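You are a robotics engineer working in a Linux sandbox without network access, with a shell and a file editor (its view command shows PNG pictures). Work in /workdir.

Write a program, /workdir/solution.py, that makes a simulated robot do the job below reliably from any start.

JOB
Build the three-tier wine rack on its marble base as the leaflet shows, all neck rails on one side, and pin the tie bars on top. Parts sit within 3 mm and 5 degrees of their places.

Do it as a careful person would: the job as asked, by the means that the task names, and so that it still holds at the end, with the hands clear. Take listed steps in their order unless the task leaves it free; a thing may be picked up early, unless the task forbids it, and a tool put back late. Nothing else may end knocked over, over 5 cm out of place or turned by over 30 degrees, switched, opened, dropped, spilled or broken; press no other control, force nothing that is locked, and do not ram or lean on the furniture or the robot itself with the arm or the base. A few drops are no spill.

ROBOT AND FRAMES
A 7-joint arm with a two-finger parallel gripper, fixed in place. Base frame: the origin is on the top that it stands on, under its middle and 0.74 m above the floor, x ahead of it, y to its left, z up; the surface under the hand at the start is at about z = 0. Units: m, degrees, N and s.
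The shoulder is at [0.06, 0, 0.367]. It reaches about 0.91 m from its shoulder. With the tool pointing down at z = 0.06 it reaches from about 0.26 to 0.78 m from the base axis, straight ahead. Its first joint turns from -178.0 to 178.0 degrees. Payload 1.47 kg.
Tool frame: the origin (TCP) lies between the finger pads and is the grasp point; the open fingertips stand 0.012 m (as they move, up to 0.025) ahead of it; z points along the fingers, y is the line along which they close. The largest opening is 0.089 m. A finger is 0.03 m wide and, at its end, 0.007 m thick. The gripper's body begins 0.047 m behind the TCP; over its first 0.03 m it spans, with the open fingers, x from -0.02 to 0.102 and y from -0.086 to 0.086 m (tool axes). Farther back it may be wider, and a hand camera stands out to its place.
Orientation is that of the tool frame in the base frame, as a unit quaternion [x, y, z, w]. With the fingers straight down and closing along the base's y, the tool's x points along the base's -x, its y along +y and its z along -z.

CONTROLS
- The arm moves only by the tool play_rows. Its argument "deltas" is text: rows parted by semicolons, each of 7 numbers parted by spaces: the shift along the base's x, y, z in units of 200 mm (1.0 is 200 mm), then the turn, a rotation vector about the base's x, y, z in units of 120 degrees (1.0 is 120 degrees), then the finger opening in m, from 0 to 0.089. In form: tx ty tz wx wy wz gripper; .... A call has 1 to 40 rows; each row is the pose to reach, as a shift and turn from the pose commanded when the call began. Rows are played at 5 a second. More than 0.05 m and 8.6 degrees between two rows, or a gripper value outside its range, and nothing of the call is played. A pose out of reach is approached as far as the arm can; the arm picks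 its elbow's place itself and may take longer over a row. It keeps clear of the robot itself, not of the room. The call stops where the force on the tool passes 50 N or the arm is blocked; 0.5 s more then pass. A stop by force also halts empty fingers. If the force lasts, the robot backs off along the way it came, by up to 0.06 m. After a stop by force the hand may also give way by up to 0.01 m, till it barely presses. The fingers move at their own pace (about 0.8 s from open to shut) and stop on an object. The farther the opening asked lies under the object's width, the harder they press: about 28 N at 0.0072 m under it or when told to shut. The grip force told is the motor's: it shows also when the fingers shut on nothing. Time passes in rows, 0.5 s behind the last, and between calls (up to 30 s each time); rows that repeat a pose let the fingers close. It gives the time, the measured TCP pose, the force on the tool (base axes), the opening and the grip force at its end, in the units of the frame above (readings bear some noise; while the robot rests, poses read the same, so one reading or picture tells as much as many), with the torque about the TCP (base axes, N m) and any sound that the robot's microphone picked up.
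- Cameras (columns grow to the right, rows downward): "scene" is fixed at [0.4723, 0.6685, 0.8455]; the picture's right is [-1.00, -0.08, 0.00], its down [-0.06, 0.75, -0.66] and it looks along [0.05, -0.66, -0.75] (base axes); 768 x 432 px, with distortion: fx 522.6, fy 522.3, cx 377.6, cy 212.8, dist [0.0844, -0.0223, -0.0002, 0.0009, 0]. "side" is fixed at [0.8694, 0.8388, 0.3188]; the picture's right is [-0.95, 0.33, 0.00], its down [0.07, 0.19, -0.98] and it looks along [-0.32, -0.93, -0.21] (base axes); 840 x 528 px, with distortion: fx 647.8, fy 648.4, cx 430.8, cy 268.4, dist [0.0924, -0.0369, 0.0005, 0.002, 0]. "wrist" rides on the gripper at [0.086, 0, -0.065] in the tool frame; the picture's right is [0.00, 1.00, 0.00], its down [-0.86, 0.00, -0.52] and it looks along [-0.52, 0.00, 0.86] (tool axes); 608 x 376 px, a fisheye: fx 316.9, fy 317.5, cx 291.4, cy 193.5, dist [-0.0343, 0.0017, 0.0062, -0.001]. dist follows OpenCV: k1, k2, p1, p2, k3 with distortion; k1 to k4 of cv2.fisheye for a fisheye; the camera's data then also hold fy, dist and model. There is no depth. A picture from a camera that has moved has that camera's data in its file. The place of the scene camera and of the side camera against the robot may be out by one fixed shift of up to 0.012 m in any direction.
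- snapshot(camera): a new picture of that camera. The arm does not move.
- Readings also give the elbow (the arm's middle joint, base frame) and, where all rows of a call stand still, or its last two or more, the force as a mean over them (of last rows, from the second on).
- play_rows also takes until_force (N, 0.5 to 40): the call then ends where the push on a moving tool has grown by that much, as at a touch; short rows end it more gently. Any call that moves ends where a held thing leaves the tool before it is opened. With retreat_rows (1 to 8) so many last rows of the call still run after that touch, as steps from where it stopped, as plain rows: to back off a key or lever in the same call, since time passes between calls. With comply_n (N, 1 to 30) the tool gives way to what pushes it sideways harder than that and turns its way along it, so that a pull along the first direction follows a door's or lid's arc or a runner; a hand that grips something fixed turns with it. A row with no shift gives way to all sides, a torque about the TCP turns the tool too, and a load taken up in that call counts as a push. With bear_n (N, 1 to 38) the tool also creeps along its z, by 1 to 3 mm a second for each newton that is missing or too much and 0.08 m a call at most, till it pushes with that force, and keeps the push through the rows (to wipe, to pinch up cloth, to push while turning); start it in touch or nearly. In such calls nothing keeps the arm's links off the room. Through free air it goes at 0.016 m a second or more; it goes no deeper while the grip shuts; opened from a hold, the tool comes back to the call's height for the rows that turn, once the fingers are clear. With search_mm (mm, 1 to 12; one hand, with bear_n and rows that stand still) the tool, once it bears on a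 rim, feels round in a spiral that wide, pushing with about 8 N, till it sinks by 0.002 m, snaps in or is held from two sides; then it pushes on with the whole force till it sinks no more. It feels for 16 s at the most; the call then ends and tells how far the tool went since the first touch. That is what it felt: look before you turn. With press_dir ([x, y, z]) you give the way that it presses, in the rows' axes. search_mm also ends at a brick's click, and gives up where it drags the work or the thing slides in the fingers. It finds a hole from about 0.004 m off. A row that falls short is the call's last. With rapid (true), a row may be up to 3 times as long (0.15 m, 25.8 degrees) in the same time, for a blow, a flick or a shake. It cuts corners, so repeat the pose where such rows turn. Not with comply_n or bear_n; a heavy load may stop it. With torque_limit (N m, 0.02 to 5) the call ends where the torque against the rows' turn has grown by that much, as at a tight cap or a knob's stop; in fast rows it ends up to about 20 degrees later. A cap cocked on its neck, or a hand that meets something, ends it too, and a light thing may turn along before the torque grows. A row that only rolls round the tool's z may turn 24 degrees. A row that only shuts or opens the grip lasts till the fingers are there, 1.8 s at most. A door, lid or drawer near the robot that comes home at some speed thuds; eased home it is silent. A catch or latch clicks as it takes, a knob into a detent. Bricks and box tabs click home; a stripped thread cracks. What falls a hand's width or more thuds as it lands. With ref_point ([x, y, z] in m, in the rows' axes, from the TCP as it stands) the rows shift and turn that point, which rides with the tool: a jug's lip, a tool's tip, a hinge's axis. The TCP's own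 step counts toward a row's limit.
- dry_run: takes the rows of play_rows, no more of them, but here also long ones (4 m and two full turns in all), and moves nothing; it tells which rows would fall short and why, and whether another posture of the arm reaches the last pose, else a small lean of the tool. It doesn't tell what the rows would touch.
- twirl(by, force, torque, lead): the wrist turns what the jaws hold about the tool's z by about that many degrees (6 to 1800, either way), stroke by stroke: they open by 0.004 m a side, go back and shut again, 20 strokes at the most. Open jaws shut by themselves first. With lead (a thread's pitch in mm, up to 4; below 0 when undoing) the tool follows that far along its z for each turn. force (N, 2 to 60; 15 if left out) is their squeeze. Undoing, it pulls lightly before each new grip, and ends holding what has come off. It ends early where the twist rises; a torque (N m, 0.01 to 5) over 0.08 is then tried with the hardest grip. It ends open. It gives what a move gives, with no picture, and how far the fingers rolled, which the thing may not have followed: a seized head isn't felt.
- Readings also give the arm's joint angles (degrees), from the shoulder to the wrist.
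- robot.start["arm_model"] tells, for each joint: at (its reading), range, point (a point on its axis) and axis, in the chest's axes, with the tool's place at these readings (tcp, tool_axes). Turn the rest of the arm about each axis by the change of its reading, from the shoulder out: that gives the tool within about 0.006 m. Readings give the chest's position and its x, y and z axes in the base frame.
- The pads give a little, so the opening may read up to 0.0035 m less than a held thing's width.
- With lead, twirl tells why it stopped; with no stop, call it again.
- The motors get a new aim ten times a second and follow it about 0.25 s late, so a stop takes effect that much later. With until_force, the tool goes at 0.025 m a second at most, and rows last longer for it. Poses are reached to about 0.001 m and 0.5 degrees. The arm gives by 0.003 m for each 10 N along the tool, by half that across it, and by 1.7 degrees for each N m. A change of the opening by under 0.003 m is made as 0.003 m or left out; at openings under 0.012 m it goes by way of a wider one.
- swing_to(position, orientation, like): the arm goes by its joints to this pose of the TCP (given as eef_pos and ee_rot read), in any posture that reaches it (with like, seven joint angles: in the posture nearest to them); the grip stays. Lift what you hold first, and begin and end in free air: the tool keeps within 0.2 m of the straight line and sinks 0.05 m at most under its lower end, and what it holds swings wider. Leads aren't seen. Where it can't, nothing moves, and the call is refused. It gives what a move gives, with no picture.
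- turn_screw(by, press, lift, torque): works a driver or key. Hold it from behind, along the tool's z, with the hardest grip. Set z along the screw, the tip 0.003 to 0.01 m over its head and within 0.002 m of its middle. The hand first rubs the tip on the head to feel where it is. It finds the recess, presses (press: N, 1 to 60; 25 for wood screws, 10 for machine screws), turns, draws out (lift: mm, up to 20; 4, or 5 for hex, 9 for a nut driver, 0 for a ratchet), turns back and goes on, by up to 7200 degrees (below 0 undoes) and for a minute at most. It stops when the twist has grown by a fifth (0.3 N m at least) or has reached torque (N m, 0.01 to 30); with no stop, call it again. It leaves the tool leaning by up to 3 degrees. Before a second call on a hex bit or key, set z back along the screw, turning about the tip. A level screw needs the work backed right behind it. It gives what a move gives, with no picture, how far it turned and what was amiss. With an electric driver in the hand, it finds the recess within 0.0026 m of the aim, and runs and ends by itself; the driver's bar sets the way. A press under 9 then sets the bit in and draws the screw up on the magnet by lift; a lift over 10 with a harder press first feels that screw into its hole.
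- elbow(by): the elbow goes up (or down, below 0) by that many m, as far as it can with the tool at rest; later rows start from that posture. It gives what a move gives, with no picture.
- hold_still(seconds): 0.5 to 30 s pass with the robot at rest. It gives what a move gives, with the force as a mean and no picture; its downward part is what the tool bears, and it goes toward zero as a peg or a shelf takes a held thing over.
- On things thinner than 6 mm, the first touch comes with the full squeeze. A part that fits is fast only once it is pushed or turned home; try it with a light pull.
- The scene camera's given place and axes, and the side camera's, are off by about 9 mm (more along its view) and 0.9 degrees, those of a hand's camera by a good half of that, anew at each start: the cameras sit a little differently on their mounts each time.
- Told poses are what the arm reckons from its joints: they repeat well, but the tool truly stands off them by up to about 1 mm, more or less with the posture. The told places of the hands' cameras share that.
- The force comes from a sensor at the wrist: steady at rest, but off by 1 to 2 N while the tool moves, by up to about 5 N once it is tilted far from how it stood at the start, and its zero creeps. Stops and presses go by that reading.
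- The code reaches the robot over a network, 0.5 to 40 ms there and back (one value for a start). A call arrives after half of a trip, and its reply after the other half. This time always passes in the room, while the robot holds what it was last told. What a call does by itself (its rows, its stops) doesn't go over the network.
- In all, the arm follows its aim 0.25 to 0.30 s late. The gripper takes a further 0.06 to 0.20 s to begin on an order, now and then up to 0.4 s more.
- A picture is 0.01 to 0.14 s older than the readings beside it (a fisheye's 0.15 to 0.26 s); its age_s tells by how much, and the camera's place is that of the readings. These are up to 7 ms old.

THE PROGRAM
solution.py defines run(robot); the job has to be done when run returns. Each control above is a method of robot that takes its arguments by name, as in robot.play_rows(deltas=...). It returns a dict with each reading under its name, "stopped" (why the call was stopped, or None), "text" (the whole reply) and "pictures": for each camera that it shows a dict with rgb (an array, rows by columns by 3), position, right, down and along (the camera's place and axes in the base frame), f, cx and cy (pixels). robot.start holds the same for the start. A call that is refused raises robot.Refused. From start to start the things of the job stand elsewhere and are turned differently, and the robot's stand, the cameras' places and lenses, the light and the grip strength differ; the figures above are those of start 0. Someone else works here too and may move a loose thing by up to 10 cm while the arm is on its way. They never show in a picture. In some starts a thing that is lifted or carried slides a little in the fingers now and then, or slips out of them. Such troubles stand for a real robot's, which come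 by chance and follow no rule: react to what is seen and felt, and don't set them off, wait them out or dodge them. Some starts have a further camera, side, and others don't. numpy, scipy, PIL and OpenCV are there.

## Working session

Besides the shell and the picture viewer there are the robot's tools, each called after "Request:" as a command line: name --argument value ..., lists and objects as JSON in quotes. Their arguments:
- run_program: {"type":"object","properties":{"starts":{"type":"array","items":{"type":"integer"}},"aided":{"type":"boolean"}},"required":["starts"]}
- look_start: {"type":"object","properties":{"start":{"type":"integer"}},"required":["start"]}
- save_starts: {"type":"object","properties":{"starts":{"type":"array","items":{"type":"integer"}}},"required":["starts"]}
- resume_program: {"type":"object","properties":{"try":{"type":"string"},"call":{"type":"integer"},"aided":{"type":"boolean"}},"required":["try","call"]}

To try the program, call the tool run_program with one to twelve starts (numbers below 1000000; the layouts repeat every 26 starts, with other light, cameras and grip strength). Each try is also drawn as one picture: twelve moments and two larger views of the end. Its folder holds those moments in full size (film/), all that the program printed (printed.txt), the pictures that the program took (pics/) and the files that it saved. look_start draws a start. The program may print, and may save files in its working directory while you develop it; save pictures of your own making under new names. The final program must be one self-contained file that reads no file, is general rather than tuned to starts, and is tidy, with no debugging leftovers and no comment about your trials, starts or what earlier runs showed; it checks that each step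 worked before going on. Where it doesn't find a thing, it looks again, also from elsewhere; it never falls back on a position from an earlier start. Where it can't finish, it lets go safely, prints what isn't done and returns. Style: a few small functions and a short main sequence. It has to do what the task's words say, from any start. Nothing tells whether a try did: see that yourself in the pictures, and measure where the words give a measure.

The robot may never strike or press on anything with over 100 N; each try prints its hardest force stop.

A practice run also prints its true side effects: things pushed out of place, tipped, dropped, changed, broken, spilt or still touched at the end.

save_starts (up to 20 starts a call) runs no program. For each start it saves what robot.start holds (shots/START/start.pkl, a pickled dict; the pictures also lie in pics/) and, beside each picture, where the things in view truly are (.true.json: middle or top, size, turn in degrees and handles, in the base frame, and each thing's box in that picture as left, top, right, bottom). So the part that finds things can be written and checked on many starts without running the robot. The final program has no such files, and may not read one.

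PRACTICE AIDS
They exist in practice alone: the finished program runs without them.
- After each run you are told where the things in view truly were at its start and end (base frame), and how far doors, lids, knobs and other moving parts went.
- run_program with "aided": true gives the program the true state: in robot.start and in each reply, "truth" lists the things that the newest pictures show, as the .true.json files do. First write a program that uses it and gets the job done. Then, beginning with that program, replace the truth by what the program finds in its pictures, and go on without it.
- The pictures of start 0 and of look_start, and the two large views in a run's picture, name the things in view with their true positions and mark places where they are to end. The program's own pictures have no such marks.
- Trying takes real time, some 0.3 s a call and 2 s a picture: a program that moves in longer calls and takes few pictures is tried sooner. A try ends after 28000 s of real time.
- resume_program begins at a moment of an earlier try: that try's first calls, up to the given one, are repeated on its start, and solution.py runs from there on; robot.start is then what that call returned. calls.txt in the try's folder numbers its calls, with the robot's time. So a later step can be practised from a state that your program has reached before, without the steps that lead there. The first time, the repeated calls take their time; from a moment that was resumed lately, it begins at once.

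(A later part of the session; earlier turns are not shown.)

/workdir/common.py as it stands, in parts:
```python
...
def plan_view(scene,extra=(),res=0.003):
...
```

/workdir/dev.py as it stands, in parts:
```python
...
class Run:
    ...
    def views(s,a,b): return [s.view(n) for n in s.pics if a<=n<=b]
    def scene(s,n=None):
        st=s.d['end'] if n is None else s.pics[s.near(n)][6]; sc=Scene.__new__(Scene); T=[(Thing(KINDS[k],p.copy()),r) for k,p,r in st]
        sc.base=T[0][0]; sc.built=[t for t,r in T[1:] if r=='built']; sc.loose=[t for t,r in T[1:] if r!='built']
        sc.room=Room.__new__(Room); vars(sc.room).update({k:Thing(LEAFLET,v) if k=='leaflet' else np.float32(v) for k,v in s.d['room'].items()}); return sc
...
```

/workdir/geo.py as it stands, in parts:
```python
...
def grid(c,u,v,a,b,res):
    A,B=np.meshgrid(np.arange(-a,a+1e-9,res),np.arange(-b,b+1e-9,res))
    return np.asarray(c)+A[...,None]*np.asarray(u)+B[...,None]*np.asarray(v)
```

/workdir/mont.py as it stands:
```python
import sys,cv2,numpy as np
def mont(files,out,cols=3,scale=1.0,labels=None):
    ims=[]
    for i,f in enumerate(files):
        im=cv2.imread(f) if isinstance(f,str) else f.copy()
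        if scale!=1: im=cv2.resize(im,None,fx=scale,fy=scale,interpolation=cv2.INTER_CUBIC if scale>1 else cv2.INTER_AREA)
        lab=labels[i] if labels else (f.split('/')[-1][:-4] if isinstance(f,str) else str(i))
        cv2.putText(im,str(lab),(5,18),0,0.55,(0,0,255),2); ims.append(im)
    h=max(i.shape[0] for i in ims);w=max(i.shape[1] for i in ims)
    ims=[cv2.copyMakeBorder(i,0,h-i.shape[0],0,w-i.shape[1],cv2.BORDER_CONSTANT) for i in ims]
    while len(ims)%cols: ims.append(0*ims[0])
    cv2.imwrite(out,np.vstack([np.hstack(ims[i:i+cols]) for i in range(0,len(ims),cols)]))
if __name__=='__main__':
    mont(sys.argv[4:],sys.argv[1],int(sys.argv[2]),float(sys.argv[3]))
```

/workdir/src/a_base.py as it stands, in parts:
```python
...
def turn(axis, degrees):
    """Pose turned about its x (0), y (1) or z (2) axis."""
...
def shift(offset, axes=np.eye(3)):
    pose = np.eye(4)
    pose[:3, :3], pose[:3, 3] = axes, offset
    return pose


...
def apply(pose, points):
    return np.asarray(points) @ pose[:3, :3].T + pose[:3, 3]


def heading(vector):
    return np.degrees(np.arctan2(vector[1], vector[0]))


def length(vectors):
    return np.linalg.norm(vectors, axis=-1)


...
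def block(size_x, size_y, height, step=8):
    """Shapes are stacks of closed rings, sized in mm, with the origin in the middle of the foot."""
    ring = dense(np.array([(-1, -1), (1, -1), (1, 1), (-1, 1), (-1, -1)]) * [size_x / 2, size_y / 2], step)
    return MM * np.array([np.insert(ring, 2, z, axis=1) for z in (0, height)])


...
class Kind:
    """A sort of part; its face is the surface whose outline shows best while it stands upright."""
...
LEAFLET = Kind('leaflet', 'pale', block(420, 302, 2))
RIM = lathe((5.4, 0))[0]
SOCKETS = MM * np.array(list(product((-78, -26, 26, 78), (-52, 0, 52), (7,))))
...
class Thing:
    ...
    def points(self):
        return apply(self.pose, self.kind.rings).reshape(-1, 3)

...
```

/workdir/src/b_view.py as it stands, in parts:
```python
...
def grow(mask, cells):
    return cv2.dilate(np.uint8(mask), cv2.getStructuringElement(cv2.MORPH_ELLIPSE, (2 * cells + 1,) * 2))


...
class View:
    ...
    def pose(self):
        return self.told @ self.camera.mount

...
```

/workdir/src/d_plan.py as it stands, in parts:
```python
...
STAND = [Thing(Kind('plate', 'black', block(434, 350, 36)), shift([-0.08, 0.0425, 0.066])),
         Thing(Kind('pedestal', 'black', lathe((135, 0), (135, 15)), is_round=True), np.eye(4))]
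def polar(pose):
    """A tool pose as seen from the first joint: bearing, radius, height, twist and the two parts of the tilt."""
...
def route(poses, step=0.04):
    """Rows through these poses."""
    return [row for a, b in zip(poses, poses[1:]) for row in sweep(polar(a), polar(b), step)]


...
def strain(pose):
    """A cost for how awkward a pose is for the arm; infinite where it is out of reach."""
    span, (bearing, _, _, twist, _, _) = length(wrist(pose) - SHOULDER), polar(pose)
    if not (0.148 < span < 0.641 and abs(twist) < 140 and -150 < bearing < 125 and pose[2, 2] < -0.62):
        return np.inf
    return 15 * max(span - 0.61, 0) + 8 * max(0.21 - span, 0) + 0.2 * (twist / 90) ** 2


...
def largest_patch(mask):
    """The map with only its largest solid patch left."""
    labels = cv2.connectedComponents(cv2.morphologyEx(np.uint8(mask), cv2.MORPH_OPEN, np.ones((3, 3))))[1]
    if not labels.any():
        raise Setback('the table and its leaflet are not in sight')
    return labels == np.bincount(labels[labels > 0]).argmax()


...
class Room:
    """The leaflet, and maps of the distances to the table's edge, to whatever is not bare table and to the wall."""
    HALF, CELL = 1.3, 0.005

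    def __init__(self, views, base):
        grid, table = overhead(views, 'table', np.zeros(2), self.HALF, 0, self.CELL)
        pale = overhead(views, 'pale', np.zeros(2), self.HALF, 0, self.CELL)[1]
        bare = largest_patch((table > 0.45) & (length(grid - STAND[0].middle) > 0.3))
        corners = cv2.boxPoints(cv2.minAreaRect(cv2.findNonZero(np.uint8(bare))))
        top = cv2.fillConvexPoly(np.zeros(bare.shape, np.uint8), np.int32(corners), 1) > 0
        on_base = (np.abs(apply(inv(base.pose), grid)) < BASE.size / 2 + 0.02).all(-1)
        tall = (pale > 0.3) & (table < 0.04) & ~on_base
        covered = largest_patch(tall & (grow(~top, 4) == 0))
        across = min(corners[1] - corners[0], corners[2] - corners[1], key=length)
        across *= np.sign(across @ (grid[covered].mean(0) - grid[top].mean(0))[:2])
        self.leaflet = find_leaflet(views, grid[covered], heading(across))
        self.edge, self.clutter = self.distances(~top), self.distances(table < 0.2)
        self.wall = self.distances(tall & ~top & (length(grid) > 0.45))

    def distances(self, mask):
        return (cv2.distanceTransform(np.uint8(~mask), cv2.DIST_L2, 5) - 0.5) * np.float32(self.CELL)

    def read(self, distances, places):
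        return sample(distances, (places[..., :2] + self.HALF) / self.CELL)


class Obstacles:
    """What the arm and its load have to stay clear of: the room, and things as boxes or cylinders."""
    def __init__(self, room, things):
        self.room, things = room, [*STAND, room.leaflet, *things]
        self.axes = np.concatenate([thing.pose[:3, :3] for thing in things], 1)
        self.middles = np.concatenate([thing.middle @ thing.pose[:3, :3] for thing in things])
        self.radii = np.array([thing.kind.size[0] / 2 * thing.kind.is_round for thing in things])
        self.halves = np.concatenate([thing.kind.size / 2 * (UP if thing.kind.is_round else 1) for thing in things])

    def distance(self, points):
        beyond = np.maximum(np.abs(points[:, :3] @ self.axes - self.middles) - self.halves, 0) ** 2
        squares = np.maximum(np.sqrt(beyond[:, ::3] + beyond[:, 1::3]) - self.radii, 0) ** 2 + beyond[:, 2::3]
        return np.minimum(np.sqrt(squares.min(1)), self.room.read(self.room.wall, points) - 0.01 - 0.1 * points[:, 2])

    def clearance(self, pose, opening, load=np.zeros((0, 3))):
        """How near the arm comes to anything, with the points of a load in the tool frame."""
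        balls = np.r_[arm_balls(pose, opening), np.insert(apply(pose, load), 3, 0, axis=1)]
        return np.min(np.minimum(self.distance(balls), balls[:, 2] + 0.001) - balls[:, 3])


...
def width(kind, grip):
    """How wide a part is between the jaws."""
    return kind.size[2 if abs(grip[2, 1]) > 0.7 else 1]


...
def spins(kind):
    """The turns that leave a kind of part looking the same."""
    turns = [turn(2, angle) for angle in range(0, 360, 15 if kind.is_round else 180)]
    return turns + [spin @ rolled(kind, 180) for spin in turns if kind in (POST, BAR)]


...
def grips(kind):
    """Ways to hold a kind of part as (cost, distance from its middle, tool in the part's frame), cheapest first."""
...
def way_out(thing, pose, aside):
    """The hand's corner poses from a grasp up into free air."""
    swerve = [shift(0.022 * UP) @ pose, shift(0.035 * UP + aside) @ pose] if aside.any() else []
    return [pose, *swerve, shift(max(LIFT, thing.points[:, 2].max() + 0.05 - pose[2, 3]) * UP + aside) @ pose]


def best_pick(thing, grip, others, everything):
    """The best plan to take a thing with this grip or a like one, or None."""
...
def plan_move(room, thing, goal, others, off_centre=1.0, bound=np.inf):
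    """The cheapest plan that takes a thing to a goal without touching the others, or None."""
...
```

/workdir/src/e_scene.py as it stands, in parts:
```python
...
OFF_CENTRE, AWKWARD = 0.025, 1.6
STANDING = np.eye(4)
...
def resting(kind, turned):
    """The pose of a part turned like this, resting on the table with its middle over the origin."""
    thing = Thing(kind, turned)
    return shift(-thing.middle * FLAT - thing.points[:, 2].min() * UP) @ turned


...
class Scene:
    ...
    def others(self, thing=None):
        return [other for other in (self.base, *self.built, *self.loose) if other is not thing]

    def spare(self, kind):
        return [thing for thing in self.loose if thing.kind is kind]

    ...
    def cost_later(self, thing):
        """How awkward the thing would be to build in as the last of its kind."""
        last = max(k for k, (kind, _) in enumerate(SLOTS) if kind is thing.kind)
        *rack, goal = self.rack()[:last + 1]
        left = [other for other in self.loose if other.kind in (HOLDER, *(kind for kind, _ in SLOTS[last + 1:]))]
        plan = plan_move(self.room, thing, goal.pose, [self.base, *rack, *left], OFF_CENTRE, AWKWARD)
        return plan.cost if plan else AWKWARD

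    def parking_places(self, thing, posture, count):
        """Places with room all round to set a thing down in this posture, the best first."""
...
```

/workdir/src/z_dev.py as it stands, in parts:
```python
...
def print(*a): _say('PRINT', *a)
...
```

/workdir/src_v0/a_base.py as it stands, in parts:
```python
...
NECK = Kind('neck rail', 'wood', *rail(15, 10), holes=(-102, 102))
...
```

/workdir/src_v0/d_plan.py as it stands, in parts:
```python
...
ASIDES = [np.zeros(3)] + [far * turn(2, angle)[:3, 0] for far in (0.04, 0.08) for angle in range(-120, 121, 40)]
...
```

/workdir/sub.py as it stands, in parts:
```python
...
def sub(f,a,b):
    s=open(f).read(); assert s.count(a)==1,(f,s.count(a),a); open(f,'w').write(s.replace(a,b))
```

```bash
cd /workdir; cat src/g_job.py src/z_dev.py; cat t9.py; cat dev.py
```

```text
# ---------------------------------------------------------------- looking round

NEAR_RING, FAR_RING = (0.40, 0.38, 12), (0.50, 0.36, 45)  # radius, height and outward lean of the tool


def on_ring(bearing, radius, height, lean, twist=0, back=0.0):
    return from_polar(bearing, radius, height, twist) @ shift([back, 0, 0]) @ turn(1, lean)


def table_share(views, bearing, radii):
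    """The share of these places along a bearing where some view shows the table."""
    places = np.array([from_polar(bearing, radius, 0, 0)[:3, 3] for radius in radii])
    pixels = [view.project(places) for view in views]
    return np.mean(np.any([v.in_sight(p) & (v.likeness('table', p) > 0.5) for v, p in zip(views, pixels)], 0))


def first_views(arm):
    """Views from high up to both sides, as far as the table goes."""
    middle = np.clip(polar(arm.pose)[0], -110, 90)
    arm.unwind(on_ring(middle, *NEAR_RING))
    arm.move(arm.aim)
    views = [arm.look()]
    for end in (118, -135):
        for bearing in np.linspace(middle, end, int(abs(end - middle) / 35) + 2)[1:]:
            if table_share(views, bearing, np.linspace(0.25, 0.55, 16)) < 0.15:
                break
            arm.move(on_ring(bearing, *NEAR_RING), step=0.04)
            arm.raise_elbow()
            views.append(arm.look())
    return views


class Builder:
    """Moves the parts with the arm and keeps the scene up to date."""

    def __init__(self, arm):
        self.arm = arm
        views = first_views(arm)
        self.scene = scene = Scene(views)
        views += self.ring_views(FAR_RING) + self.close_views(scene.base.middle)
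        scene.calibrate(views, (16, 12, 8, 5, 3, 2, 2))
        if match(views, scene.base) < GOOD_MATCH[BASE]:
            raise Setback('the marble base is not seen clearly')
        scene.room = Room(views, scene.base)
        scene.take_stock(views, *WHOLE_TABLE)
        scene.calibrate(views, (3, 2, 2))

    def obstacles(self):
        return Obstacles(self.scene.room, self.scene.others(self.arm.load))

    def carried(self):
        arm = self.arm
        return apply(inv(arm.grip), arm.load.kind.rings.reshape(-1, 3)) if arm.load else np.zeros((0, 3))

    def travel(self, pose):
        arm = self.arm
        arm.play(transit(arm.aim, pose, self.obstacles(), max(arm.opening, arm.jaws), self.carried()) + [pose] * 3)
        arm.raise_elbow()

    def view_from(self, poses):
        """A list with the view from the first of these poses that is free, if there is one."""
        for pose in map(at_ease, poses):
            if strain(pose) < np.inf and self.obstacles().clearance(pose, WIDE_OPEN, self.carried()) > 0.03:
                self.travel(pose)
                if not self.arm.load and self.arm.jaws < WIDE_OPEN:
                    self.arm.set_jaws(WIDE_OPEN)
                return [self.arm.look()]
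        return []

    def ring_views(self, ring):
        """Views along the table's whole width at the distance that this ring looks at."""
        (radius, height, lean), room, bearings = ring, self.scene.room, np.arange(-130, 116, 5)
        places = np.array([from_polar(bearing, radius + lean / 200, 0, 0)[:3, 3] for bearing in bearings])
        bearings = bearings[room.read(room.edge, places) > 0.03]
        groups = np.array_split(bearings, len(bearings) // 7 + 1) if len(bearings) else []
        return [view for group in groups
                for view in self.view_from(on_ring(group.mean(), radius - back, height, lean) for back in (0, 0.1))]

    def close_views(self, centre):
        """Views of a place from three sides."""
        bearing, radius = polar(shift(centre))[:2]
        return [view for twist in np.array([110, 0, -110]) * np.copysign(1, polar(self.arm.aim)[3])
                for view in self.view_from(on_ring(bearing, radius, z, 10, twist, 0.05) for z in (0.24, 0.3, 0.36, 0.42))]

    def search(self, centre=None):
        """Looks for what is not accounted for: round a place if one is given, then over the whole table."""
        scene = self.scene
        if centre is not None:
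            scene.take_stock(self.close_views(centre), centre, 0.36, self.arm.load)
        if any(map(scene.missing, NEEDED)):
            scene.take_stock(self.ring_views(NEAR_RING) + self.ring_views(FAR_RING), *WHOLE_TABLE, self.arm.load)

    def glance(self):
        """A view in which the things near the hand are still in their places."""
        view = self.arm.look()
        view.crowd = self.scene.others()
        for thing in (self.scene.base, *self.scene.loose):
            near = length((thing.points - self.arm.pose[:3, 3]) * FLAT).min() < 0.2
            if near and thing is not self.arm.load and is_gone(view, thing):
                raise Lost(f'the {thing.kind.name} is not where it was', thing)
        return view

    # ------------------------------------------------------------ handling

    def pick(self, thing, plan):
        arm, name = self.arm, thing.kind.name
        self.travel(way_out(thing, thing.pose @ plan.grip, plan.aside)[-1])
        arm.set_jaws(plan.opening)
        view, expected = self.glance(), thing.points
        fit([view], [[thing]], freedom=ON_TABLE / 4)
        if match([view], thing, trust=1) < 0.4 or length(thing.points - expected).max() > 0.006:
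            raise Lost(f'the {name} is not where it was', thing)
        way = way_out(thing, thing.pose @ plan.grip, plan.aside)
        if arm.move(*way[::-1], step=0.005, until_force=6):
            arm.set_jaws(0)
        if abs(arm.opening - width(thing.kind, plan.grip)) > 0.003:
            arm.set_jaws(plan.opening)
            arm.move(*[pose for pose in way[:-1] if pose[2, 3] > arm.pose[2, 3]], way[-1])
            raise Lost(f'the {name} could not be gripped', thing)
        arm.load, arm.grip = thing, plan.grip
        self.check_grip(arm.look())
        arm.move(*way[1:])

    def check_grip(self, view):
        """Measures how the load lies in the jaws."""
        arm, view.crowd = self.arm, self.scene.others()
        arm.load.pose = believed = arm.pose @ inv(arm.grip)
        before = match([view], arm.load)
        fit([view], [[arm.load]], (16, 12, 8, 5, 3, 2, 2), np.kron(np.eye(2), arm.pose[:3, :3]) @ IN_JAWS)
        if match([view], arm.load) > max(before + 0.25, 0.6):
            arm.grip = inv(arm.load.pose) @ arm.pose
        else:
            arm.load.pose = believed

    def place(self, support, slot):
        """Seats the load at a pose on its support and lets go."""
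        arm, thing = self.arm, self.arm.load
        goal = best_place(thing.kind, support[0].pose @ slot, arm.grip, self.obstacles())[1]
        if goal is None:
            raise Setback(f'the {thing.kind.name} cannot be set down as it is held')
        slot = inv(support[0].pose) @ goal
        self.travel(shift(HOVER * UP) @ goal @ arm.grip)
        for offset in FEEL_ROUND:
            view = self.glance()
            self.check_grip(view)
            fit([view], [support], (5, 3, 2), ON_TABLE / 20)
            seat = shift(offset) @ support[0].pose @ slot @ arm.grip
            arm.move(shift(0.034 * UP) @ seat)
            arm.move(shift(-0.002 * UP) @ seat, step=0.002, until_force=15)
            if arm.pose[2, 3] < seat[2, 3] + 0.0025:
                return self.let_go()
            arm.move(shift(HOVER * UP) @ seat)
        raise Setback(f'the {thing.kind.name} does not go home')

    def let_go(self):
        arm, thing = self.arm, self.arm.load
        arm.move(arm.pose)
        arm.load = None
        arm.set_jaws(width(thing.kind, arm.grip) + RELEASE)
        rise = thing.points[:, 2].max() + 0.01 - arm_balls(arm.pose, arm.opening)[:, 2].min()
        arm.move(shift(min(rise, HOVER) * UP) @ arm.aim)

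    def park(self, thing):
        """Brings a thing to where it is easier to take; returns whether there was a way."""
        plan, place = self.scene.plan_parking(thing) or (None, None)
        if plan:
            self.pick(thing, plan)
            support = self.scene.spare(HOLDER) if 0.005 < place[2, 3] < 0.01 else [self.scene.base, *self.scene.built]
            self.place(support, inv(support[0].pose) @ place)
        return bool(plan)

    def disentangle(self, things):
        """Parks one of these things or else a neighbour that is in their way; returns whether there was a way."""
        neighbours = [other for thing in things for other in self.scene.loose
                      if other.kind is not HOLDER and cKDTree(thing.points).query(other.points)[0].min() < 0.03]
        return any(map(self.park, dict.fromkeys([*things, *neighbours])))

    def fetch(self, kind, goal):
        """Takes up a part of this kind, first of all one that the growing rack would hem in."""
        scene = self.scene
        if not scene.spare(kind):
            self.search()
        for _ in range(6):
            plans = {thing: plan_move(scene.room, thing, goal, scene.others(thing), OFF_CENTRE) for thing in scene.spare(kind)}
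            if any(plans.values()):
                thing = min(filter(plans.get, plans), key=lambda thing: plans[thing].cost - 0.9 * scene.cost_later(thing))
                return self.pick(thing, plans[thing])
            if not self.disentangle(plans):
                break
        raise Setback(f'there is no {kind.name} that can be taken')

    def install(self, kind, slot):
        scene = self.scene
        if not self.arm.load:
            self.fetch(kind, scene.base.pose @ slot)
        thing = self.arm.load
        self.place([scene.base, *scene.built], slot)
        scene.loose.remove(thing)
        scene.built.append(thing)
        thing.pose = scene.base.pose @ slot
        view = self.arm.look()
        view.crowd = scene.others()
        match([view], thing)

    def make_room(self):
        """Moves away the parts that the finished tiers would hem in."""
        for _ in range(12):
            parts = sorted((thing for thing in self.scene.loose if thing.kind is not HOLDER), key=lambda t: -t.middle[2])
            if not self.disentangle([thing for thing in parts if self.scene.cost_later(thing) >= AWKWARD]):
                break

    def persist(self, step, *arguments):
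        """Does a step, looking for whatever gets lost on the way, and tries again after a setback."""
        trouble = None
        for _ in range(7):
            try:
                if isinstance(trouble, Lost):
                    self.scene.loose = [thing for thing in self.scene.loose if thing is not trouble.thing]
                    self.search(trouble.thing.middle)
                return step(*arguments)
            except Setback as setback:
                trouble = setback
                print(f'Setback: {trouble}.')
        raise Stuck(str(trouble))


IN_JAWS = np.diag([0.003, 0, 0.003, 0, 0.03, 0])
FEEL_ROUND = [np.zeros(3)] * 2 + [0.0025 * turn(2, angle)[:3, 0] for angle in (0, 180, 90, 270)]


def run(robot):
    arm = Arm(robot)
    builder = Builder(arm)
    try:
        for number, (kind, slot) in enumerate(SLOTS):
            if number == 2:
                builder.persist(builder.make_room)
            builder.persist(builder.install, kind, slot)
        builder.close_views(builder.scene.base.middle)
    except Stuck as reason:
        print(f'Not done: {reason}')


# ================================================================ development harness
import pickle as _pickle, time as _time, traceback as _tb, builtins as _bi
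_S = dict(n=0, clock=0, builder=None, depth=0, views=[], last=None)
_LOG, _TXT = [], []
def _say(*a): _TXT.append('%4d %6.1f ' % (_S['n'], _S['clock']) + ' '.join(str(x) for x in a))
def print(*a): _say('PRINT', *a)
def _mm(v): return '(' + ' '.join('%.1f' % x for x in np.asarray(v) * 1000) + ')'
def _state():
    b = _S['builder']; sc = getattr(b, 'scene', None)
    if sc is None: return []
    return [(t.kind.name, t.pose.copy(), 'held' if t is b.arm.load else 'loose' if t in sc.loose else 'built') for t in sc.others()]
class _Robot:
    def __init__(s, robot): s.r, s.start, s.Refused = robot, robot.start, robot.Refused
    def __getattr__(s, name):
        def call(**kw):
            _S['n'] += 1
            r = getattr(s.r, name)(**kw)
            if name != 'snapshot':
                _S['clock'], _S['last'] = r['clock'], r
                d = {k: v for k, v in r.items() if k not in ('text', 'pictures', 'truth', 'chest axes', 'chest position')}
                _LOG.append(('call', _S['n'], name, kw, d))
                short = [k for k in r if k.startswith('out of reach')] if name != 'elbow' else []
                if r['stopped'] or short or r.get('heard') or kw.get('until_force', 0) > 6:
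                    _say('  ', name, kw.get('until_force', ''), (r['stopped'] or '')[:30], short or '', r.get('heard', ''), _mm(r['eef_pos']), 'F', r['contact_force'], 'T', r['torque'], 'g', r['opening'], r['joint angles'] if short else '')
            return r
        return call
def _wrap(owner, name, before=None, after=None):
    old = getattr(owner, name) if owner else globals()[name]
    def new(*a, **k):
        memo = before(*a, **k) if before else None
        out = old(*a, **k)
        if after: after(memo, out, *a, **k)
        return out
    setattr(owner, name, new) if owner else globals().__setitem__(name, new)
def _pic(memo, p, arm):
    q = {k: v for k, v in p.items() if k != 'rgb'}
    q['jpg'] = cv2.imencode('.jpg', p['rgb'][..., ::-1], [cv2.IMWRITE_JPEG_QUALITY, 93, cv2.IMWRITE_JPEG_SAMPLING_FACTOR, cv2.IMWRITE_JPEG_SAMPLING_FACTOR_444])[1].tobytes()
    _LOG.append(('pic', _S['n'], q, arm.pose.copy(), arm.opening, arm.camera.mount.copy() if hasattr(arm, 'camera') else np.eye(4), _state()))
_wrap(Arm, 'picture', None, _pic)
_match = match
def _fit0(views, groups, *a, **k):
    if len(views) == 1: return groups[0][0].pose.copy(), groups[0][0].middle, _match(views, groups[0][0])
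def _fit1(memo, out, views, groups, *a, **k):
    if memo:
        t = groups[0][0]; R = views[0].tool[:3, :3]
        _say('   fit', t.kind.name, 'HELD' if t is _S['builder'].arm.load else '', _mm((t.middle - memo[1]) @ R), np.round(Rotation.from_matrix(t.pose[:3, :3] @ memo[0][:3, :3].T).as_rotvec(degrees=True) @ R, 1), 'm %.2f>%.2f' % (memo[2], _match(views, t)))
_wrap(None, 'fit', _fit0, _fit1)
_wrap(Builder, '__init__', lambda s, *a: _S.update(builder=s))
def _plan(p): return 'cost %.2f pitch %d tip %s open %.3f aside %s' % (p.cost, np.degrees(np.arccos(np.clip(-p.grip[2, 2], -1, 1))).round(), _mm(apply(p.grip, UP * FINGERTIP)), p.opening, _mm(p.aside[:2]))
_wrap(Builder, 'pick', lambda s, t, p: _say(' pick', t.kind.name, _mm(t.middle), 'up %.2f' % t.pose[2, 2], _plan(p), 'az %d r %.2f z %.2f tw %d' % tuple(polar(t.pose @ p.grip)[:4])))
_wrap(Builder, 'place', lambda s, *a: _say(' place'))
_wrap(Builder, 'park', lambda s, t: _say(' PARK', t.kind.name, _mm(t.middle)))
_wrap(Builder, 'install', lambda s, k, *a: _say('INSTALL', len(s.scene.built), k.name))
_wrap(Builder, 'let_go', lambda s: _say('   let go; on base', _mm(apply(inv(s.scene.base.pose), s.arm.load.middle)), 'gave', _mm((s.arm.pose - s.arm.aim)[:3, 3] @ s.arm.pose[:3, :3])))
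_wrap(Scene, 'take_stock', lambda *a: _time.process_time(), lambda t, o, s, v, *a: _say(' stock', len(v), 'views; missing', {k.name: s.missing(k) for k in NEEDED if s.missing(k)}, 'fallen', [(x.kind.name, _mm(x.middle)) for x in s.loose if not x.upright], '%.0fs' % (_time.process_time() - t)))
_wrap(Scene, 'calibrate', None, lambda m, o, s, v, *a: _say(' mount', _mm(v[0].camera.mount[:3, 3]), np.round(Rotation.from_matrix(v[0].camera.mount[:3, :3]).as_rotvec(degrees=True), 2), 'base', _mm(s.base.middle), 'm %.2f' % _match(v, s.base)))
_run = run
def run(robot):
    try:
        _run(_Robot(robot))
    except Exception:
        _say('PRINT CRASH', _tb.format_exc()[-700:])
    sc = getattr(_S['builder'], 'scene', None)
    room = sc and {k: v.pose if k == 'leaflet' else np.float16(v) for k, v in vars(sc.room).items()}
    _pickle.dump(dict(log=_LOG, room=room, end=_state()), open('log.pkl', 'wb'))
    open('trace.txt', 'w').write('\n'.join(_TXT) + '\n')
    _bi.print('built', sc and len(sc.built), 'calls', _S['n'], 'setbacks', sum('PRINT' in t for t in _TXT))
from dev import *
ims=[]
for s,hi in ((208,99),(211,99),(210,35)):
    r=Run(f'010_start{s}'); V=r.views(2,hi); sc=r.scene(110 if s==210 else None); t0=time.time(); sc.room=Room(V,sc.base); print(s,match(V,sc.room.leaflet),time.time()-t0)
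    extra=[]
    if s==210:
        for t in sc.loose:
            if t.kind in(NECK,BELLY,BAR):
                t0=time.time(); c=sc.cost_later(t); pp=sc.plan_parking(t); print(t.kind.name,np.round(t.middle,3),c,pp and (round(pp[0].cost,2),np.round(pp[1][:3,3],2),np.round(apply(pp[0].grip,UP*FINGERTIP),3)),round(time.time()-t0,1))
        sc.loose=[t for t in sc.loose if not(t.kind is NECK and t.upright)]; t=sc.spare(NECK)[0]
        for i in range(2):
            t0=time.time(); pp=sc.plan_parking(t); print(pp and (round(pp[0].cost,2),np.round(pp[1][:3],2).tolist(),np.round(pp[0].grip[:3],3).tolist()),round(time.time()-t0,1))
            t.pose=best_place(t.kind,pp[1],pp[0].grip,Obstacles(sc.room,sc.others(t)))[1]; extra.append(Thing(NECK,t.pose))
    else:
        t0=time.time(); rows=transit(V[-1].tool,on_ring(60,*FAR_RING),Obstacles(sc.room,[]),0.089,np.zeros((0,3))); print(np.round([polar(p)[1:3] for p in rows[::4]],2).tolist(),time.time()-t0)
    ims.append(plan_view(sc,extra))
mont(ims,'v/a.png',3,0.8)
import glob
exec(''.join(open(f).read() for f in sorted(glob.glob('/workdir/src/[a-y]_*.py'))+['/workdir/common.py']))
KINDS={k.name:k for k in (BASE,HOLDER,NECK,BELLY,BAR,POST,PIN)}
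class Run:
    def __init__(s,name):
        s.dir=sorted(glob.glob(f'/workdir/runs/*start{name}'))[-1] if isinstance(name,int) else '/workdir/runs/'+name
        s.d=pickle.load(open(s.dir+'/log.pkl','rb')); s.pics={e[1]:e for e in s.d['log'] if e[0]=='pic'}; s.calls={e[1]:e for e in s.d['log'] if e[0]=='call'}
        s.cam=Camera(s.picture(min(s.pics))); s.cam.mount=s.pics[max(s.pics)][5]
    def picture(s,n):
        p=dict(s.pics[n][2]); p['rgb']=cv2.imdecode(np.frombuffer(p['jpg'],np.uint8),1)[...,::-1]; return p
    def near(s,n): return min(s.pics,key=lambda k:abs(k-n))
    def view(s,n):
        e=s.pics[n]; v=View(s.cam,s.picture(n),e[3],e[4]); v.crowd=[Thing(KINDS[k],p.copy()) for k,p,r in e[6]]
        v.held=next((t for t,x in zip(v.crowd,e[6]) if x[2]=='held'),None); v.n=n; return v
    def views(s,a,b): return [s.view(n) for n in s.pics if a<=n<=b]
    def scene(s,n=None):
        st=s.d['end'] if n is None else s.pics[s.near(n)][6]; sc=Scene.__new__(Scene); T=[(Thing(KINDS[k],p.copy()),r) for k,p,r in st]
        sc.base=T[0][0]; sc.built=[t for t,r in T[1:] if r=='built']; sc.loose=[t for t,r in T[1:] if r!='built']
        sc.room=Room.__new__(Room); vars(sc.room).update({k:Thing(LEAFLET,v) if k=='leaflet' else np.float32(v) for k,v in s.d['room'].items()}); return sc
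    def show(s,ns,out='v/a.png',cols=3,scale=1,marks=True):
        ns=[s.near(n) for n in ns]; V=[s.view(n) for n in ns]; mont([draw(v,v.crowd if marks else [],scale) for v in V],out,cols,labels=ns)
```

```bash
cd /workdir; cat common.py sub.py build.py; ls runs; ls runs/010_start208; cat runs/010_start208/trace.txt | head -30
```

```text
import pickle,sys,time,glob
from mont import mont
KN={k.name:k for k in (BASE,NECK,BELLY,BAR)}; KN['rack post']=POST
def truth(L):
    T=[]
    for t,r in L:
        for x in r.get('truth',[]):
            th=Thing(KN[x['name']],shift([*x['centre'][:2],x['foot_top_z'][0]])@turn(2,x['yaw']))
            if not any(o.kind is th.kind and apart(o.pose,th.pose)[0]<0.01 for o in T): T.append(th)
    return T
def draw(v,things,scale=1.5,reach=3):
    im=cv2.resize(np.uint8(np.clip(v.rgb[...,::-1],0,255)),None,fx=scale,fy=scale,interpolation=cv2.INTER_CUBIC)
    for th in things:
        e,n,P=outline(v,th); o=edges(v,th,reach)[2]
        for a,b in zip(e,o):
            x,y=np.int32((a+.5)*scale); im[y:y+1+(scale>2),x:x+1+(scale>2)]=(0,255,0) if abs(b)<1 else (0,0,255)
    return im
M=np.diag([0.01]*3+[0.02]*3)
def load(run,tags=None):
    L=pickle.load(open(f'runs/{run}/log.pkl','rb')); V=[]; cam=None
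    for t,r in L:
        if 'eef_pos' in r: tool=shift(r['eef_pos'],Rotation.from_quat(r['ee_rot']).as_matrix()); g=r['opening']
        elif 'wrist' in r['pictures'] and (tags is None or t in tags):
            cam=cam or Camera(r['pictures']['wrist'])
            try: V.append(View(cam,r['pictures']['wrist'],tool,g))
            except UnboundLocalError: pass
    return L,cam,V
def mstr(m): return '%s %s'%(np.round(m[:3,3]*1000,2),np.round(np.degrees(Rotation.from_matrix(m[:3,:3]).as_rotvec()),2))
def crop(v,things,at,half=45,scale=4):
    im=draw(v,things,scale); c=np.int32(v.project(at)*scale); h=half*scale
    im=cv2.copyMakeBorder(im,h,h,h,h,cv2.BORDER_CONSTANT); c=np.clip(c,0,[607*scale,375*scale])
    return im[c[1]:c[1]+2*h,c[0]:c[0]+2*h].copy()
def plan_view(scene,extra=(),res=0.003):
    R=scene.room; Y,X=np.meshgrid(np.arange(0.9,-0.9,-res),np.arange(1.15,-0.35,-res)); P=np.dstack([X,Y])
    im=np.zeros(X.shape+(3,),np.uint8); im[R.read(R.edge,P)>0]=(120,90,60); im[R.read(R.wall,P)<0]=(150,150,150)
    px=lambda p:np.stack([(0.9-p[...,1])/res,(1.15-p[...,0])/res],-1)
    col={LEAFLET:(255,255,255),BASE:(230,230,230),HOLDER:(130,200,220),NECK:(0,220,0),BELLY:(0,140,255),BAR:(40,40,200),POST:(0,0,0),PIN:(0,255,255)}
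    cv2.rectangle(im,np.int32(px(np.array([0.137,0.217]))),np.int32(px(np.array([-0.25,-0.132]))),(60,60,60),-1)
    for t in [R.leaflet]+scene.others()+list(extra): im[paint(np.zeros(X.shape,np.uint8),px(apply(t.pose,t.kind.rings)))>0]=col[t.kind] if t not in extra else (255,0,255)
    return im
A,B,C,D,E_,F,G='src/a_base.py','src/b_view.py','src/c_fit.py','src/d_plan.py','src/e_scene.py','src/f_arm.py','src/g_job.py'
def sub(f,a,b):
    s=open(f).read(); assert s.count(a)==1,(f,s.count(a),a); open(f,'w').write(s.replace(a,b))
import sys,glob
fs=sorted(glob.glob('src/[a-y]_*.py'))+(['src/z_dev.py'] if 'final' not in sys.argv else [])
s=''.join(open(f).read() for f in fs)
open('solution.py','w').write(s); compile(s,'solution.py','exec'); print(len(s.splitlines()),'lines')
003_start0
004_start0
005_start0
006_start0
006_start10
006_start11
006_start2
006_start4
006_start5
006_start8
006_start9
007_start0
007_start26
007_start52
007_start78
008_start101
008_start102
008_start103
008_start104
008_start105
008_start106
009_start105
009_start106
009_start107
010_start208
010_start209
010_start210
010_start211
calls.txt
film
film.png
log.pkl
pics
printed.txt
solution.py
trace.txt
  23   29.4  mount (1.2 3.7 -11.6) [ 0.11  0.1  -0.08] base (463.5 -2.3 10.0) m 0.98
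  23   29.4 PRINT CRASH ne 928, in ring_views
    for view in self.view_from(on_ring(group.mean(), radius - back, height, lean) for back in (0, 0.1))]
                ~~~~~~~~~~~~~~^^^^^^^^^^^^^^^^^^^^^^^^^^^^^^^^^^^^^^^^^^^^^^^^^^^^^^^^^^^^^^^^^^^^^^^^^
  File "solution.py", line 915, in view_from
    self.travel(pose)
    ~~~~~~~~~~~^^^^^^
  File "solution.py", line 908, in travel
    arm.play(transit(arm.aim, pose, self.obstacles(), max(arm.opening, arm.jaws), self.carried()) + [pose] * 3)
             ~~~~~~~^^^^^^^^^^^^^^^^^^^^^^^^^^^^^^^^^^^^^^^^^^^^^^^^^^^^^^^^^^^^^^^^^^^^^^^^^^^^^
  File "solution.py", line 536, in transit
    raise Setback('there is no clear way')
<run_path>.Setback: there is no clear way
```

View /workdir/runs/010_start208/film.png

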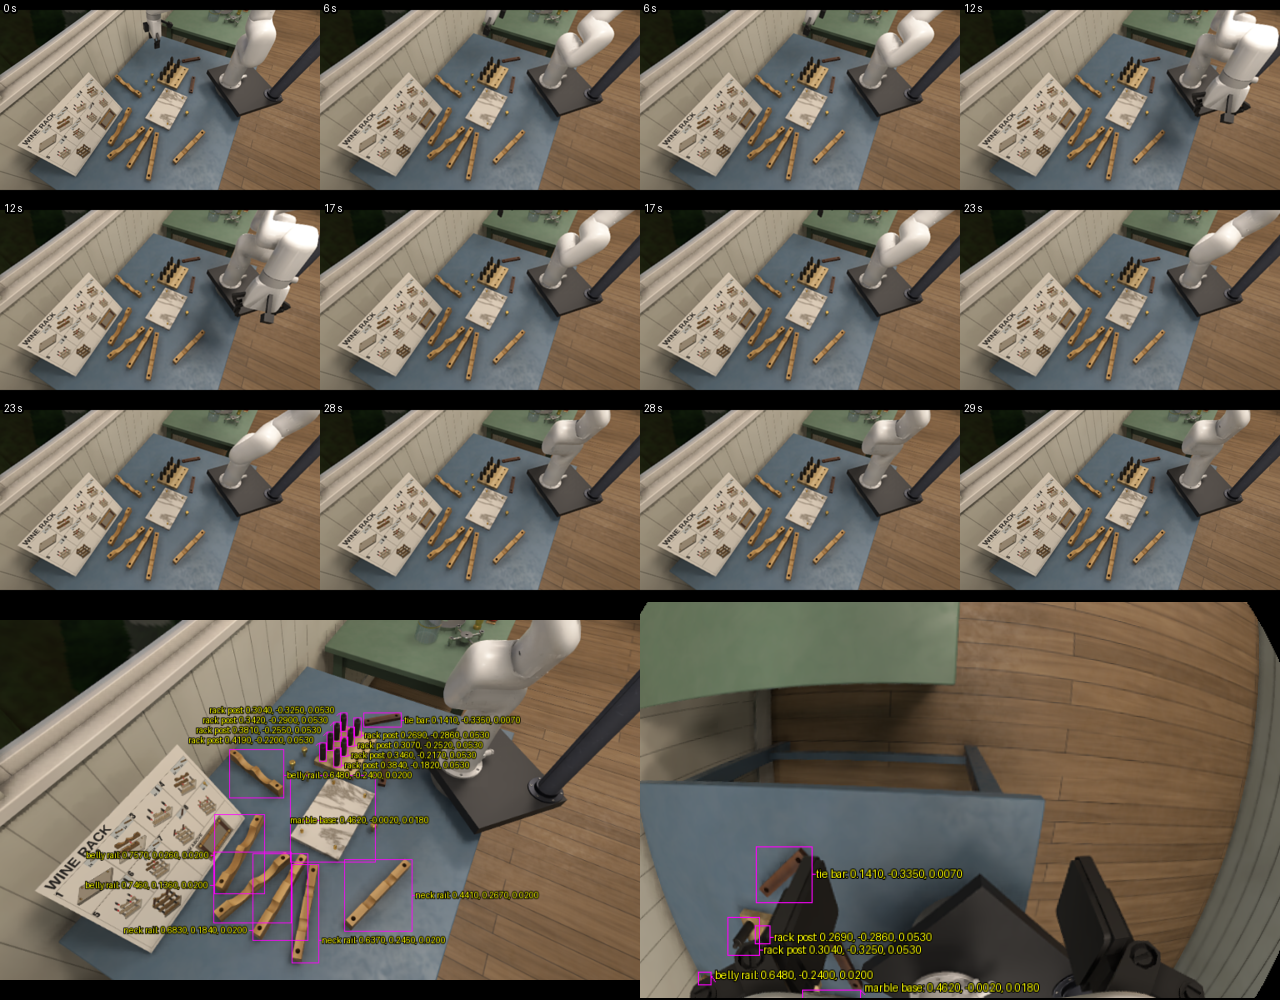

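```bash
cd /workdir; python3 - <<'E'
from sub import *
sub(D,'''    """The leaflet, and maps of the distances to the table's edge, to whatever is not bare table and to the wall."""''','''    """The leaflet, the wall behind it, and maps of the distances to the table's edge and to what is not bare table."""''')
sub(D,'''        tall = (pale > 0.3) & (table < 0.04) & ~on_base
        covered = largest_patch(tall & (grow(~top, 4) == 0))
''','''        covered = largest_patch((pale > 0.3) & (table < 0.04) & ~on_base & (grow(~top, 4) == 0))
''')
sub(D,'''        self.wall = self.distances(tall & ~top & (length(grid) > 0.45))
''','''        depth = np.max(grid[top][:, :2] @ across) / length(across)
        self.wall = Thing(WALL, turn(2, heading(across)) @ shift([depth, 0, 0]) @ turn(1, -6) @ shift([0.5, 0, 0]))
''')
sub(D,'[*STAND, room.leaflet, *things]','[*STAND, room.wall, room.leaflet, *things]')
sub(D,'self.room, things = room, [*STAND','things = [*STAND')
sub(D,'''        return np.minimum(np.sqrt(squares.min(1)), self.room.read(self.room.wall, points) - 0.01 - 0.1 * points[:, 2])''','''        return np.sqrt(squares.min(1))''')
sub(A,"RIM = lathe","WALL = Kind('wall', 'pale', block(1000, 4000, 2000, 500))\nRIM = lathe")
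s=open('common.py').read().replace("; im[R.read(R.wall,P)<0]=(150,150,150)","; im[apply(inv(R.wall.pose),np.dstack([P,0*X]))[...,0]>-0.5]=(150,150,150)"); open('common.py','w').write(s)
s=open('dev.py').read().replace("Thing(LEAFLET,v) if k=='leaflet' else","Thing(LEAFLET if k=='leaflet' else WALL,v) if v.shape==(4,4) else"); open('dev.py','w').write(s)
s=open('src/z_dev.py').read().replace("v.pose if k == 'leaflet' else","v.pose if isinstance(v, Thing) else"); open('src/z_dev.py','w').write(s)
E
time python3 t9.py
```

```text
208 0.6225806451612903 0.7553913593292236
[[0.4, 0.38], [0.41, 0.38], [0.42, 0.38], [0.43, 0.37], [0.44, 0.37], [0.45, 0.37], [0.46, 0.37], [0.47, 0.37], [0.48, 0.36], [0.49, 0.36], [0.5, 0.36]] 0.27263665199279785
211 0.5049261083743842 0.8169345855712891
[[0.4, 0.38], [0.41, 0.38], [0.43, 0.37], [0.44, 0.37], [0.45, 0.37], [0.46, 0.37], [0.47, 0.37], [0.48, 0.36], [0.49, 0.36]] 0.20216870307922363
210 0.7491638795986622 1.2031750679016113
belly rail [ 0.656 -0.4    0.02 ] 0.7631782014922179 (np.float64(0.45), array([ 0.63, -0.12,  0.  ]), array([ 0.003, -0.   ,  0.01 ])) 0.2
tie bar [ 0.196 -0.217  0.007] 0.7159485573096946 (np.float64(0.77), array([-0.04, -0.47,  0.  ]), array([ 0.   , -0.   ,  0.005])) 0.6
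tie bar [ 0.191 -0.11   0.007] 1.6 (np.float64(1.83), array([-0.04, -0.47,  0.  ]), array([-0.05 ,  0.   ,  0.005])) 0.9
neck rail [ 0.706 -0.299  0.02 ] 0.361808273297447 (np.float64(1.04), array([ 0.63, -0.12,  0.  ]), array([ 0.   , -0.   ,  0.028])) 0.3
neck rail [ 0.696 -0.258  0.011] 1.6 None 1.4
belly rail [ 0.711 -0.491  0.02 ] 1.6 (np.float64(3.77), array([ 0.63, -0.12,  0.  ]), array([-0.1  , -0.   ,  0.028])) 0.3
None 1.4Traceback (most recent call last):
  File "/workdir/t9.py", line 13, in <module>
    t.pose=best_place(t.kind,pp[1],pp[0].grip,Obstacles(sc.room,sc.others(t)))[1]; extra.append(Thing(NECK,t.pose))
                             ~~^^^
TypeError: 'NoneType' object is not subscriptable

real	0m8.903s
user	0m8.913s
sys	0m0.314s
```

```bash
cd /workdir; cat > t10.py <<'E'
from dev import *
s=210; r=Run(f'010_start{s}'); V=r.views(2,35); sc=r.scene(110); sc.room=Room(V,sc.base)
ims=[plan_view(sc)]
sc.loose=[t for t in sc.loose if not(t.kind is NECK and t.upright)]; t=sc.spare(NECK)[0]; kind=NECK; others=sc.others(t)
print(np.round(t.pose,3))
up=sc.parking_places(t,STANDING,24); print(len(up)); up=[p for p in up if sc.cost_later(Thing(kind,p))<AWKWARD][:6]; print([np.round(p[:2,3],2).tolist() for p in up])
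oe=sc.parking_places(t,resting(kind,turn(1,90)),24); print(len(oe))
for p in oe:
    a=plan_move(sc.room,t,p,others); b=[plan_move(sc.room,Thing(kind,p),u,others) for u in up[:3]]
    print(np.round(polar(shift(Thing(kind,p).middle))[:2],2),round(heading(p[:3,1])),a and round(a.cost,2),[x and round(x.cost,2) for x in b])
around, everything=Obstacles(sc.room,others),Obstacles(sc.room,others+[t])
print([(round(c,2),d) for c,d,g in grips(NECK) if best_pick(t,g,around,everything)])
mont(ims,'v/a.png',1,1.5)
E
python3 t10.py
```

```text
[[ 1.     0.    -0.021  0.697]
 [-0.021  0.    -1.    -0.238]
 [ 0.     1.     0.     0.011]
 [ 0.     0.     0.     1.   ]]
24
[[0.63, -0.12], [0.63, -0.12], [0.69, -0.07], [0.69, -0.07], [0.58, -0.11], [0.58, -0.11]]
24
[-18.     0.53] 72 None [None, None, None]
[-18.     0.53] -108 None [None, None, np.float64(2.5)]
[-18.     0.53] -153 None [np.float64(1.31), np.float64(1.31), np.float64(1.31)]
[-18.     0.53] 27 None [np.float64(1.03), np.float64(1.03), np.float64(1.03)]
[-18.     0.53] 117 None [np.float64(1.03), np.float64(1.03), np.float64(1.03)]
[-18.     0.53] -63 None [np.float64(1.31), np.float64(1.31), np.float64(1.31)]
[-18.     0.53] 162 None [np.float64(1.06), np.float64(1.06), np.float64(1.06)]
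[-18.     0.53] -18 None [np.float64(1.06), np.float64(1.06), np.float64(1.06)]
[-12.     0.58] 78 None [None, None, None]
[-12.     0.58] 123 None [None, None, None]
[-12.     0.58] 168 None [np.float64(1.06), np.float64(1.06), np.float64(1.06)]
[-12.     0.58] -147 None [np.float64(1.31), np.float64(1.31), np.float64(1.31)]
[-12.     0.58] -102 None [None, None, np.float64(2.5)]
[-12.     0.58] -57 None [np.float64(1.31), np.float64(1.31), np.float64(1.31)]
[-12.     0.58] -12 None [np.float64(1.06), np.float64(1.06), np.float64(1.06)]
[-12.     0.58] 33 None [None, None, None]
[-12.     0.63] 78 None [None, None, None]
[-12.     0.63] 123 None [None, None, None]
[-12.     0.63] 168 None [np.float64(1.06), np.float64(1.06), np.float64(1.06)]
[-12.     0.63] -147 None [np.float64(1.31), np.float64(1.31), np.float64(1.31)]
[-12.     0.63] -102 None [None, None, np.float64(2.5)]
[-12.     0.63] -57 None [np.float64(1.31), np.float64(1.31), np.float64(1.31)]
[-12.     0.63] -12 None [np.float64(1.06), np.float64(1.06), np.float64(1.06)]
[-12.     0.63] 33 None [None, None, None]
[]
```

View /workdir/v/a.png

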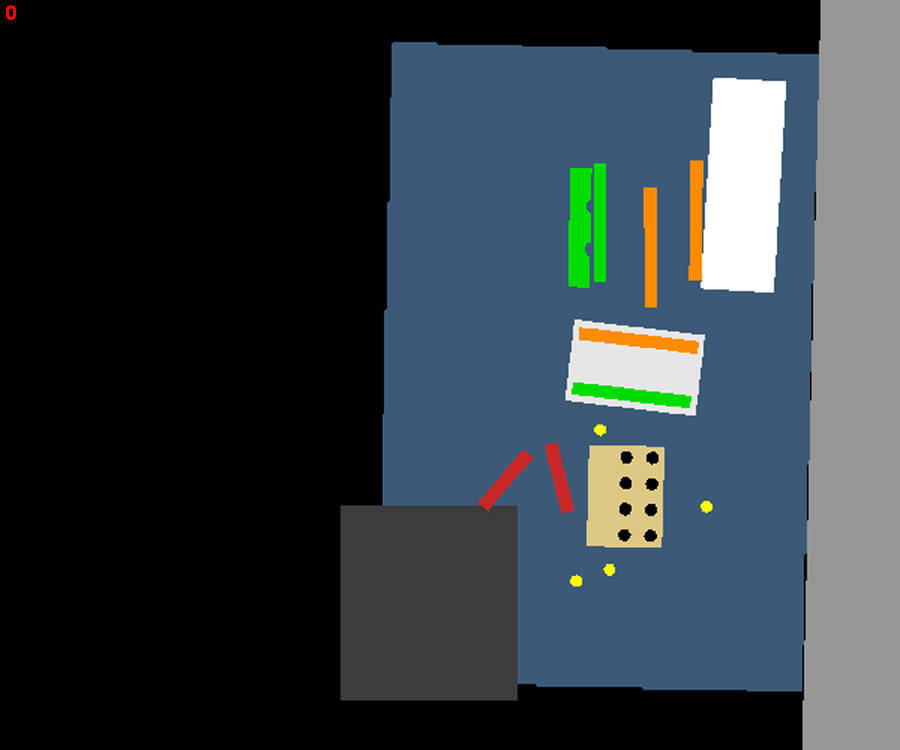

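```bash
cd /workdir; cat > t10.py <<'E'
from dev import *
s=210; r=Run(f'010_start{s}'); V=r.views(2,35); sc=r.scene(110); sc.room=Room(V,sc.base)
sc.loose=[t for t in sc.loose if not(t.kind is NECK and t.upright)]; t=sc.spare(NECK)[0]; kind=NECK; others=sc.others(t)
around, everything=Obstacles(sc.room,others),Obstacles(sc.room,others+[t])
n=0
for c,d,g in grips(NECK):
    for sp in spins(NECK):
        p=t.pose@sp@g
        if p[2,2]<-0.6 and n<8:
            n+=1; print(round(c,2),np.round(polar(p),2),strain(p),width(NECK,g),everything.clearance(p,0.055),[ (round(strain(q),2),round(everything.clearance(q,0.055),4),round(around.distance(t.points+(q-p)[:3,3]).min(),3)) for q in route(way_out(t,p,ASIDES[0]),0.025)])
E
python3 t10.py
```

```text
1.49 [-2.2080e+01  6.9000e-01  2.0000e-02 -1.5911e+02  0.0000e+00  0.0000e+00] inf 0.04 -0.001795270054320599 [(inf, np.float64(0.0075), np.float64(0.068)), (inf, np.float64(0.0263), np.float64(0.074)), (inf, np.float64(0.0508), np.float64(0.084)), (inf, np.float64(0.0756), np.float64(0.092))]
1.58 [-2.2080e+01  6.9000e-01  3.0000e-02 -1.5911e+02  0.0000e+00  0.0000e+00] inf 0.04 0.006204729945679398 [(inf, np.float64(0.0111), np.float64(0.068)), (inf, np.float64(0.034), np.float64(0.074)), (inf, np.float64(0.0587), np.float64(0.084)), (inf, np.float64(0.0835), np.float64(0.092))]
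1.64 [-2.2120e+01  6.9000e-01  2.0000e-02 -1.5907e+02  6.0000e-02 -1.6000e-01] inf 0.04 -0.004190411569396019 [(inf, np.float64(0.0075), np.float64(0.068)), (inf, np.float64(0.024), np.float64(0.074)), (inf, np.float64(0.0484), np.float64(0.084)), (inf, np.float64(0.0732), np.float64(0.092))]
1.64 [-2.2040e+01  6.9000e-01  2.0000e-02 -1.5916e+02 -6.0000e-02  1.6000e-01] inf 0.04 -0.004190411569396026 [(inf, np.float64(0.0075), np.float64(0.068)), (inf, np.float64(0.024), np.float64(0.074)), (inf, np.float64(0.0484), np.float64(0.084)), (inf, np.float64(0.0732), np.float64(0.092))]
1.68 [-2.2080e+01  6.9000e-01  3.0000e-02 -1.5911e+02  0.0000e+00  0.0000e+00] inf 0.04 0.0074999999999999685 [(inf, np.float64(0.0143), np.float64(0.068)), (inf, np.float64(0.038), np.float64(0.074)), (inf, np.float64(0.0627), np.float64(0.084)), (inf, np.float64(0.0875), np.float64(0.092))]
1.73 [-2.2160e+01  6.8000e-01  3.0000e-02 -1.5903e+02  6.0000e-02 -1.6000e-01] inf 0.04 0.003688050454701642 [(inf, np.float64(0.0094), np.float64(0.068)), (inf, np.float64(0.0316), np.float64(0.074)), (inf, np.float64(0.0562), np.float64(0.084)), (inf, np.float64(0.081), np.float64(0.092))]
1.73 [-2.200e+01  6.900e-01  3.000e-02 -1.592e+02 -6.000e-02  1.600e-01] inf 0.04 0.003688050454701635 [(inf, np.float64(0.0094), np.float64(0.068)), (inf, np.float64(0.0316), np.float64(0.074)), (inf, np.float64(0.0562), np.float64(0.084)), (inf, np.float64(0.081), np.float64(0.092))]
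1.79 [-2.2160e+01  6.8000e-01  2.0000e-02 -1.5903e+02  1.2000e-01 -3.3000e-01] inf 0.04 -0.006093615621678911 [(inf, np.float64(0.0075), np.float64(0.068)), (inf, np.float64(0.0222), np.float64(0.074)), (inf, np.float64(0.0465), np.float64(0.084)), (inf, np.float64(0.0713), np.float64(0.092))]
```

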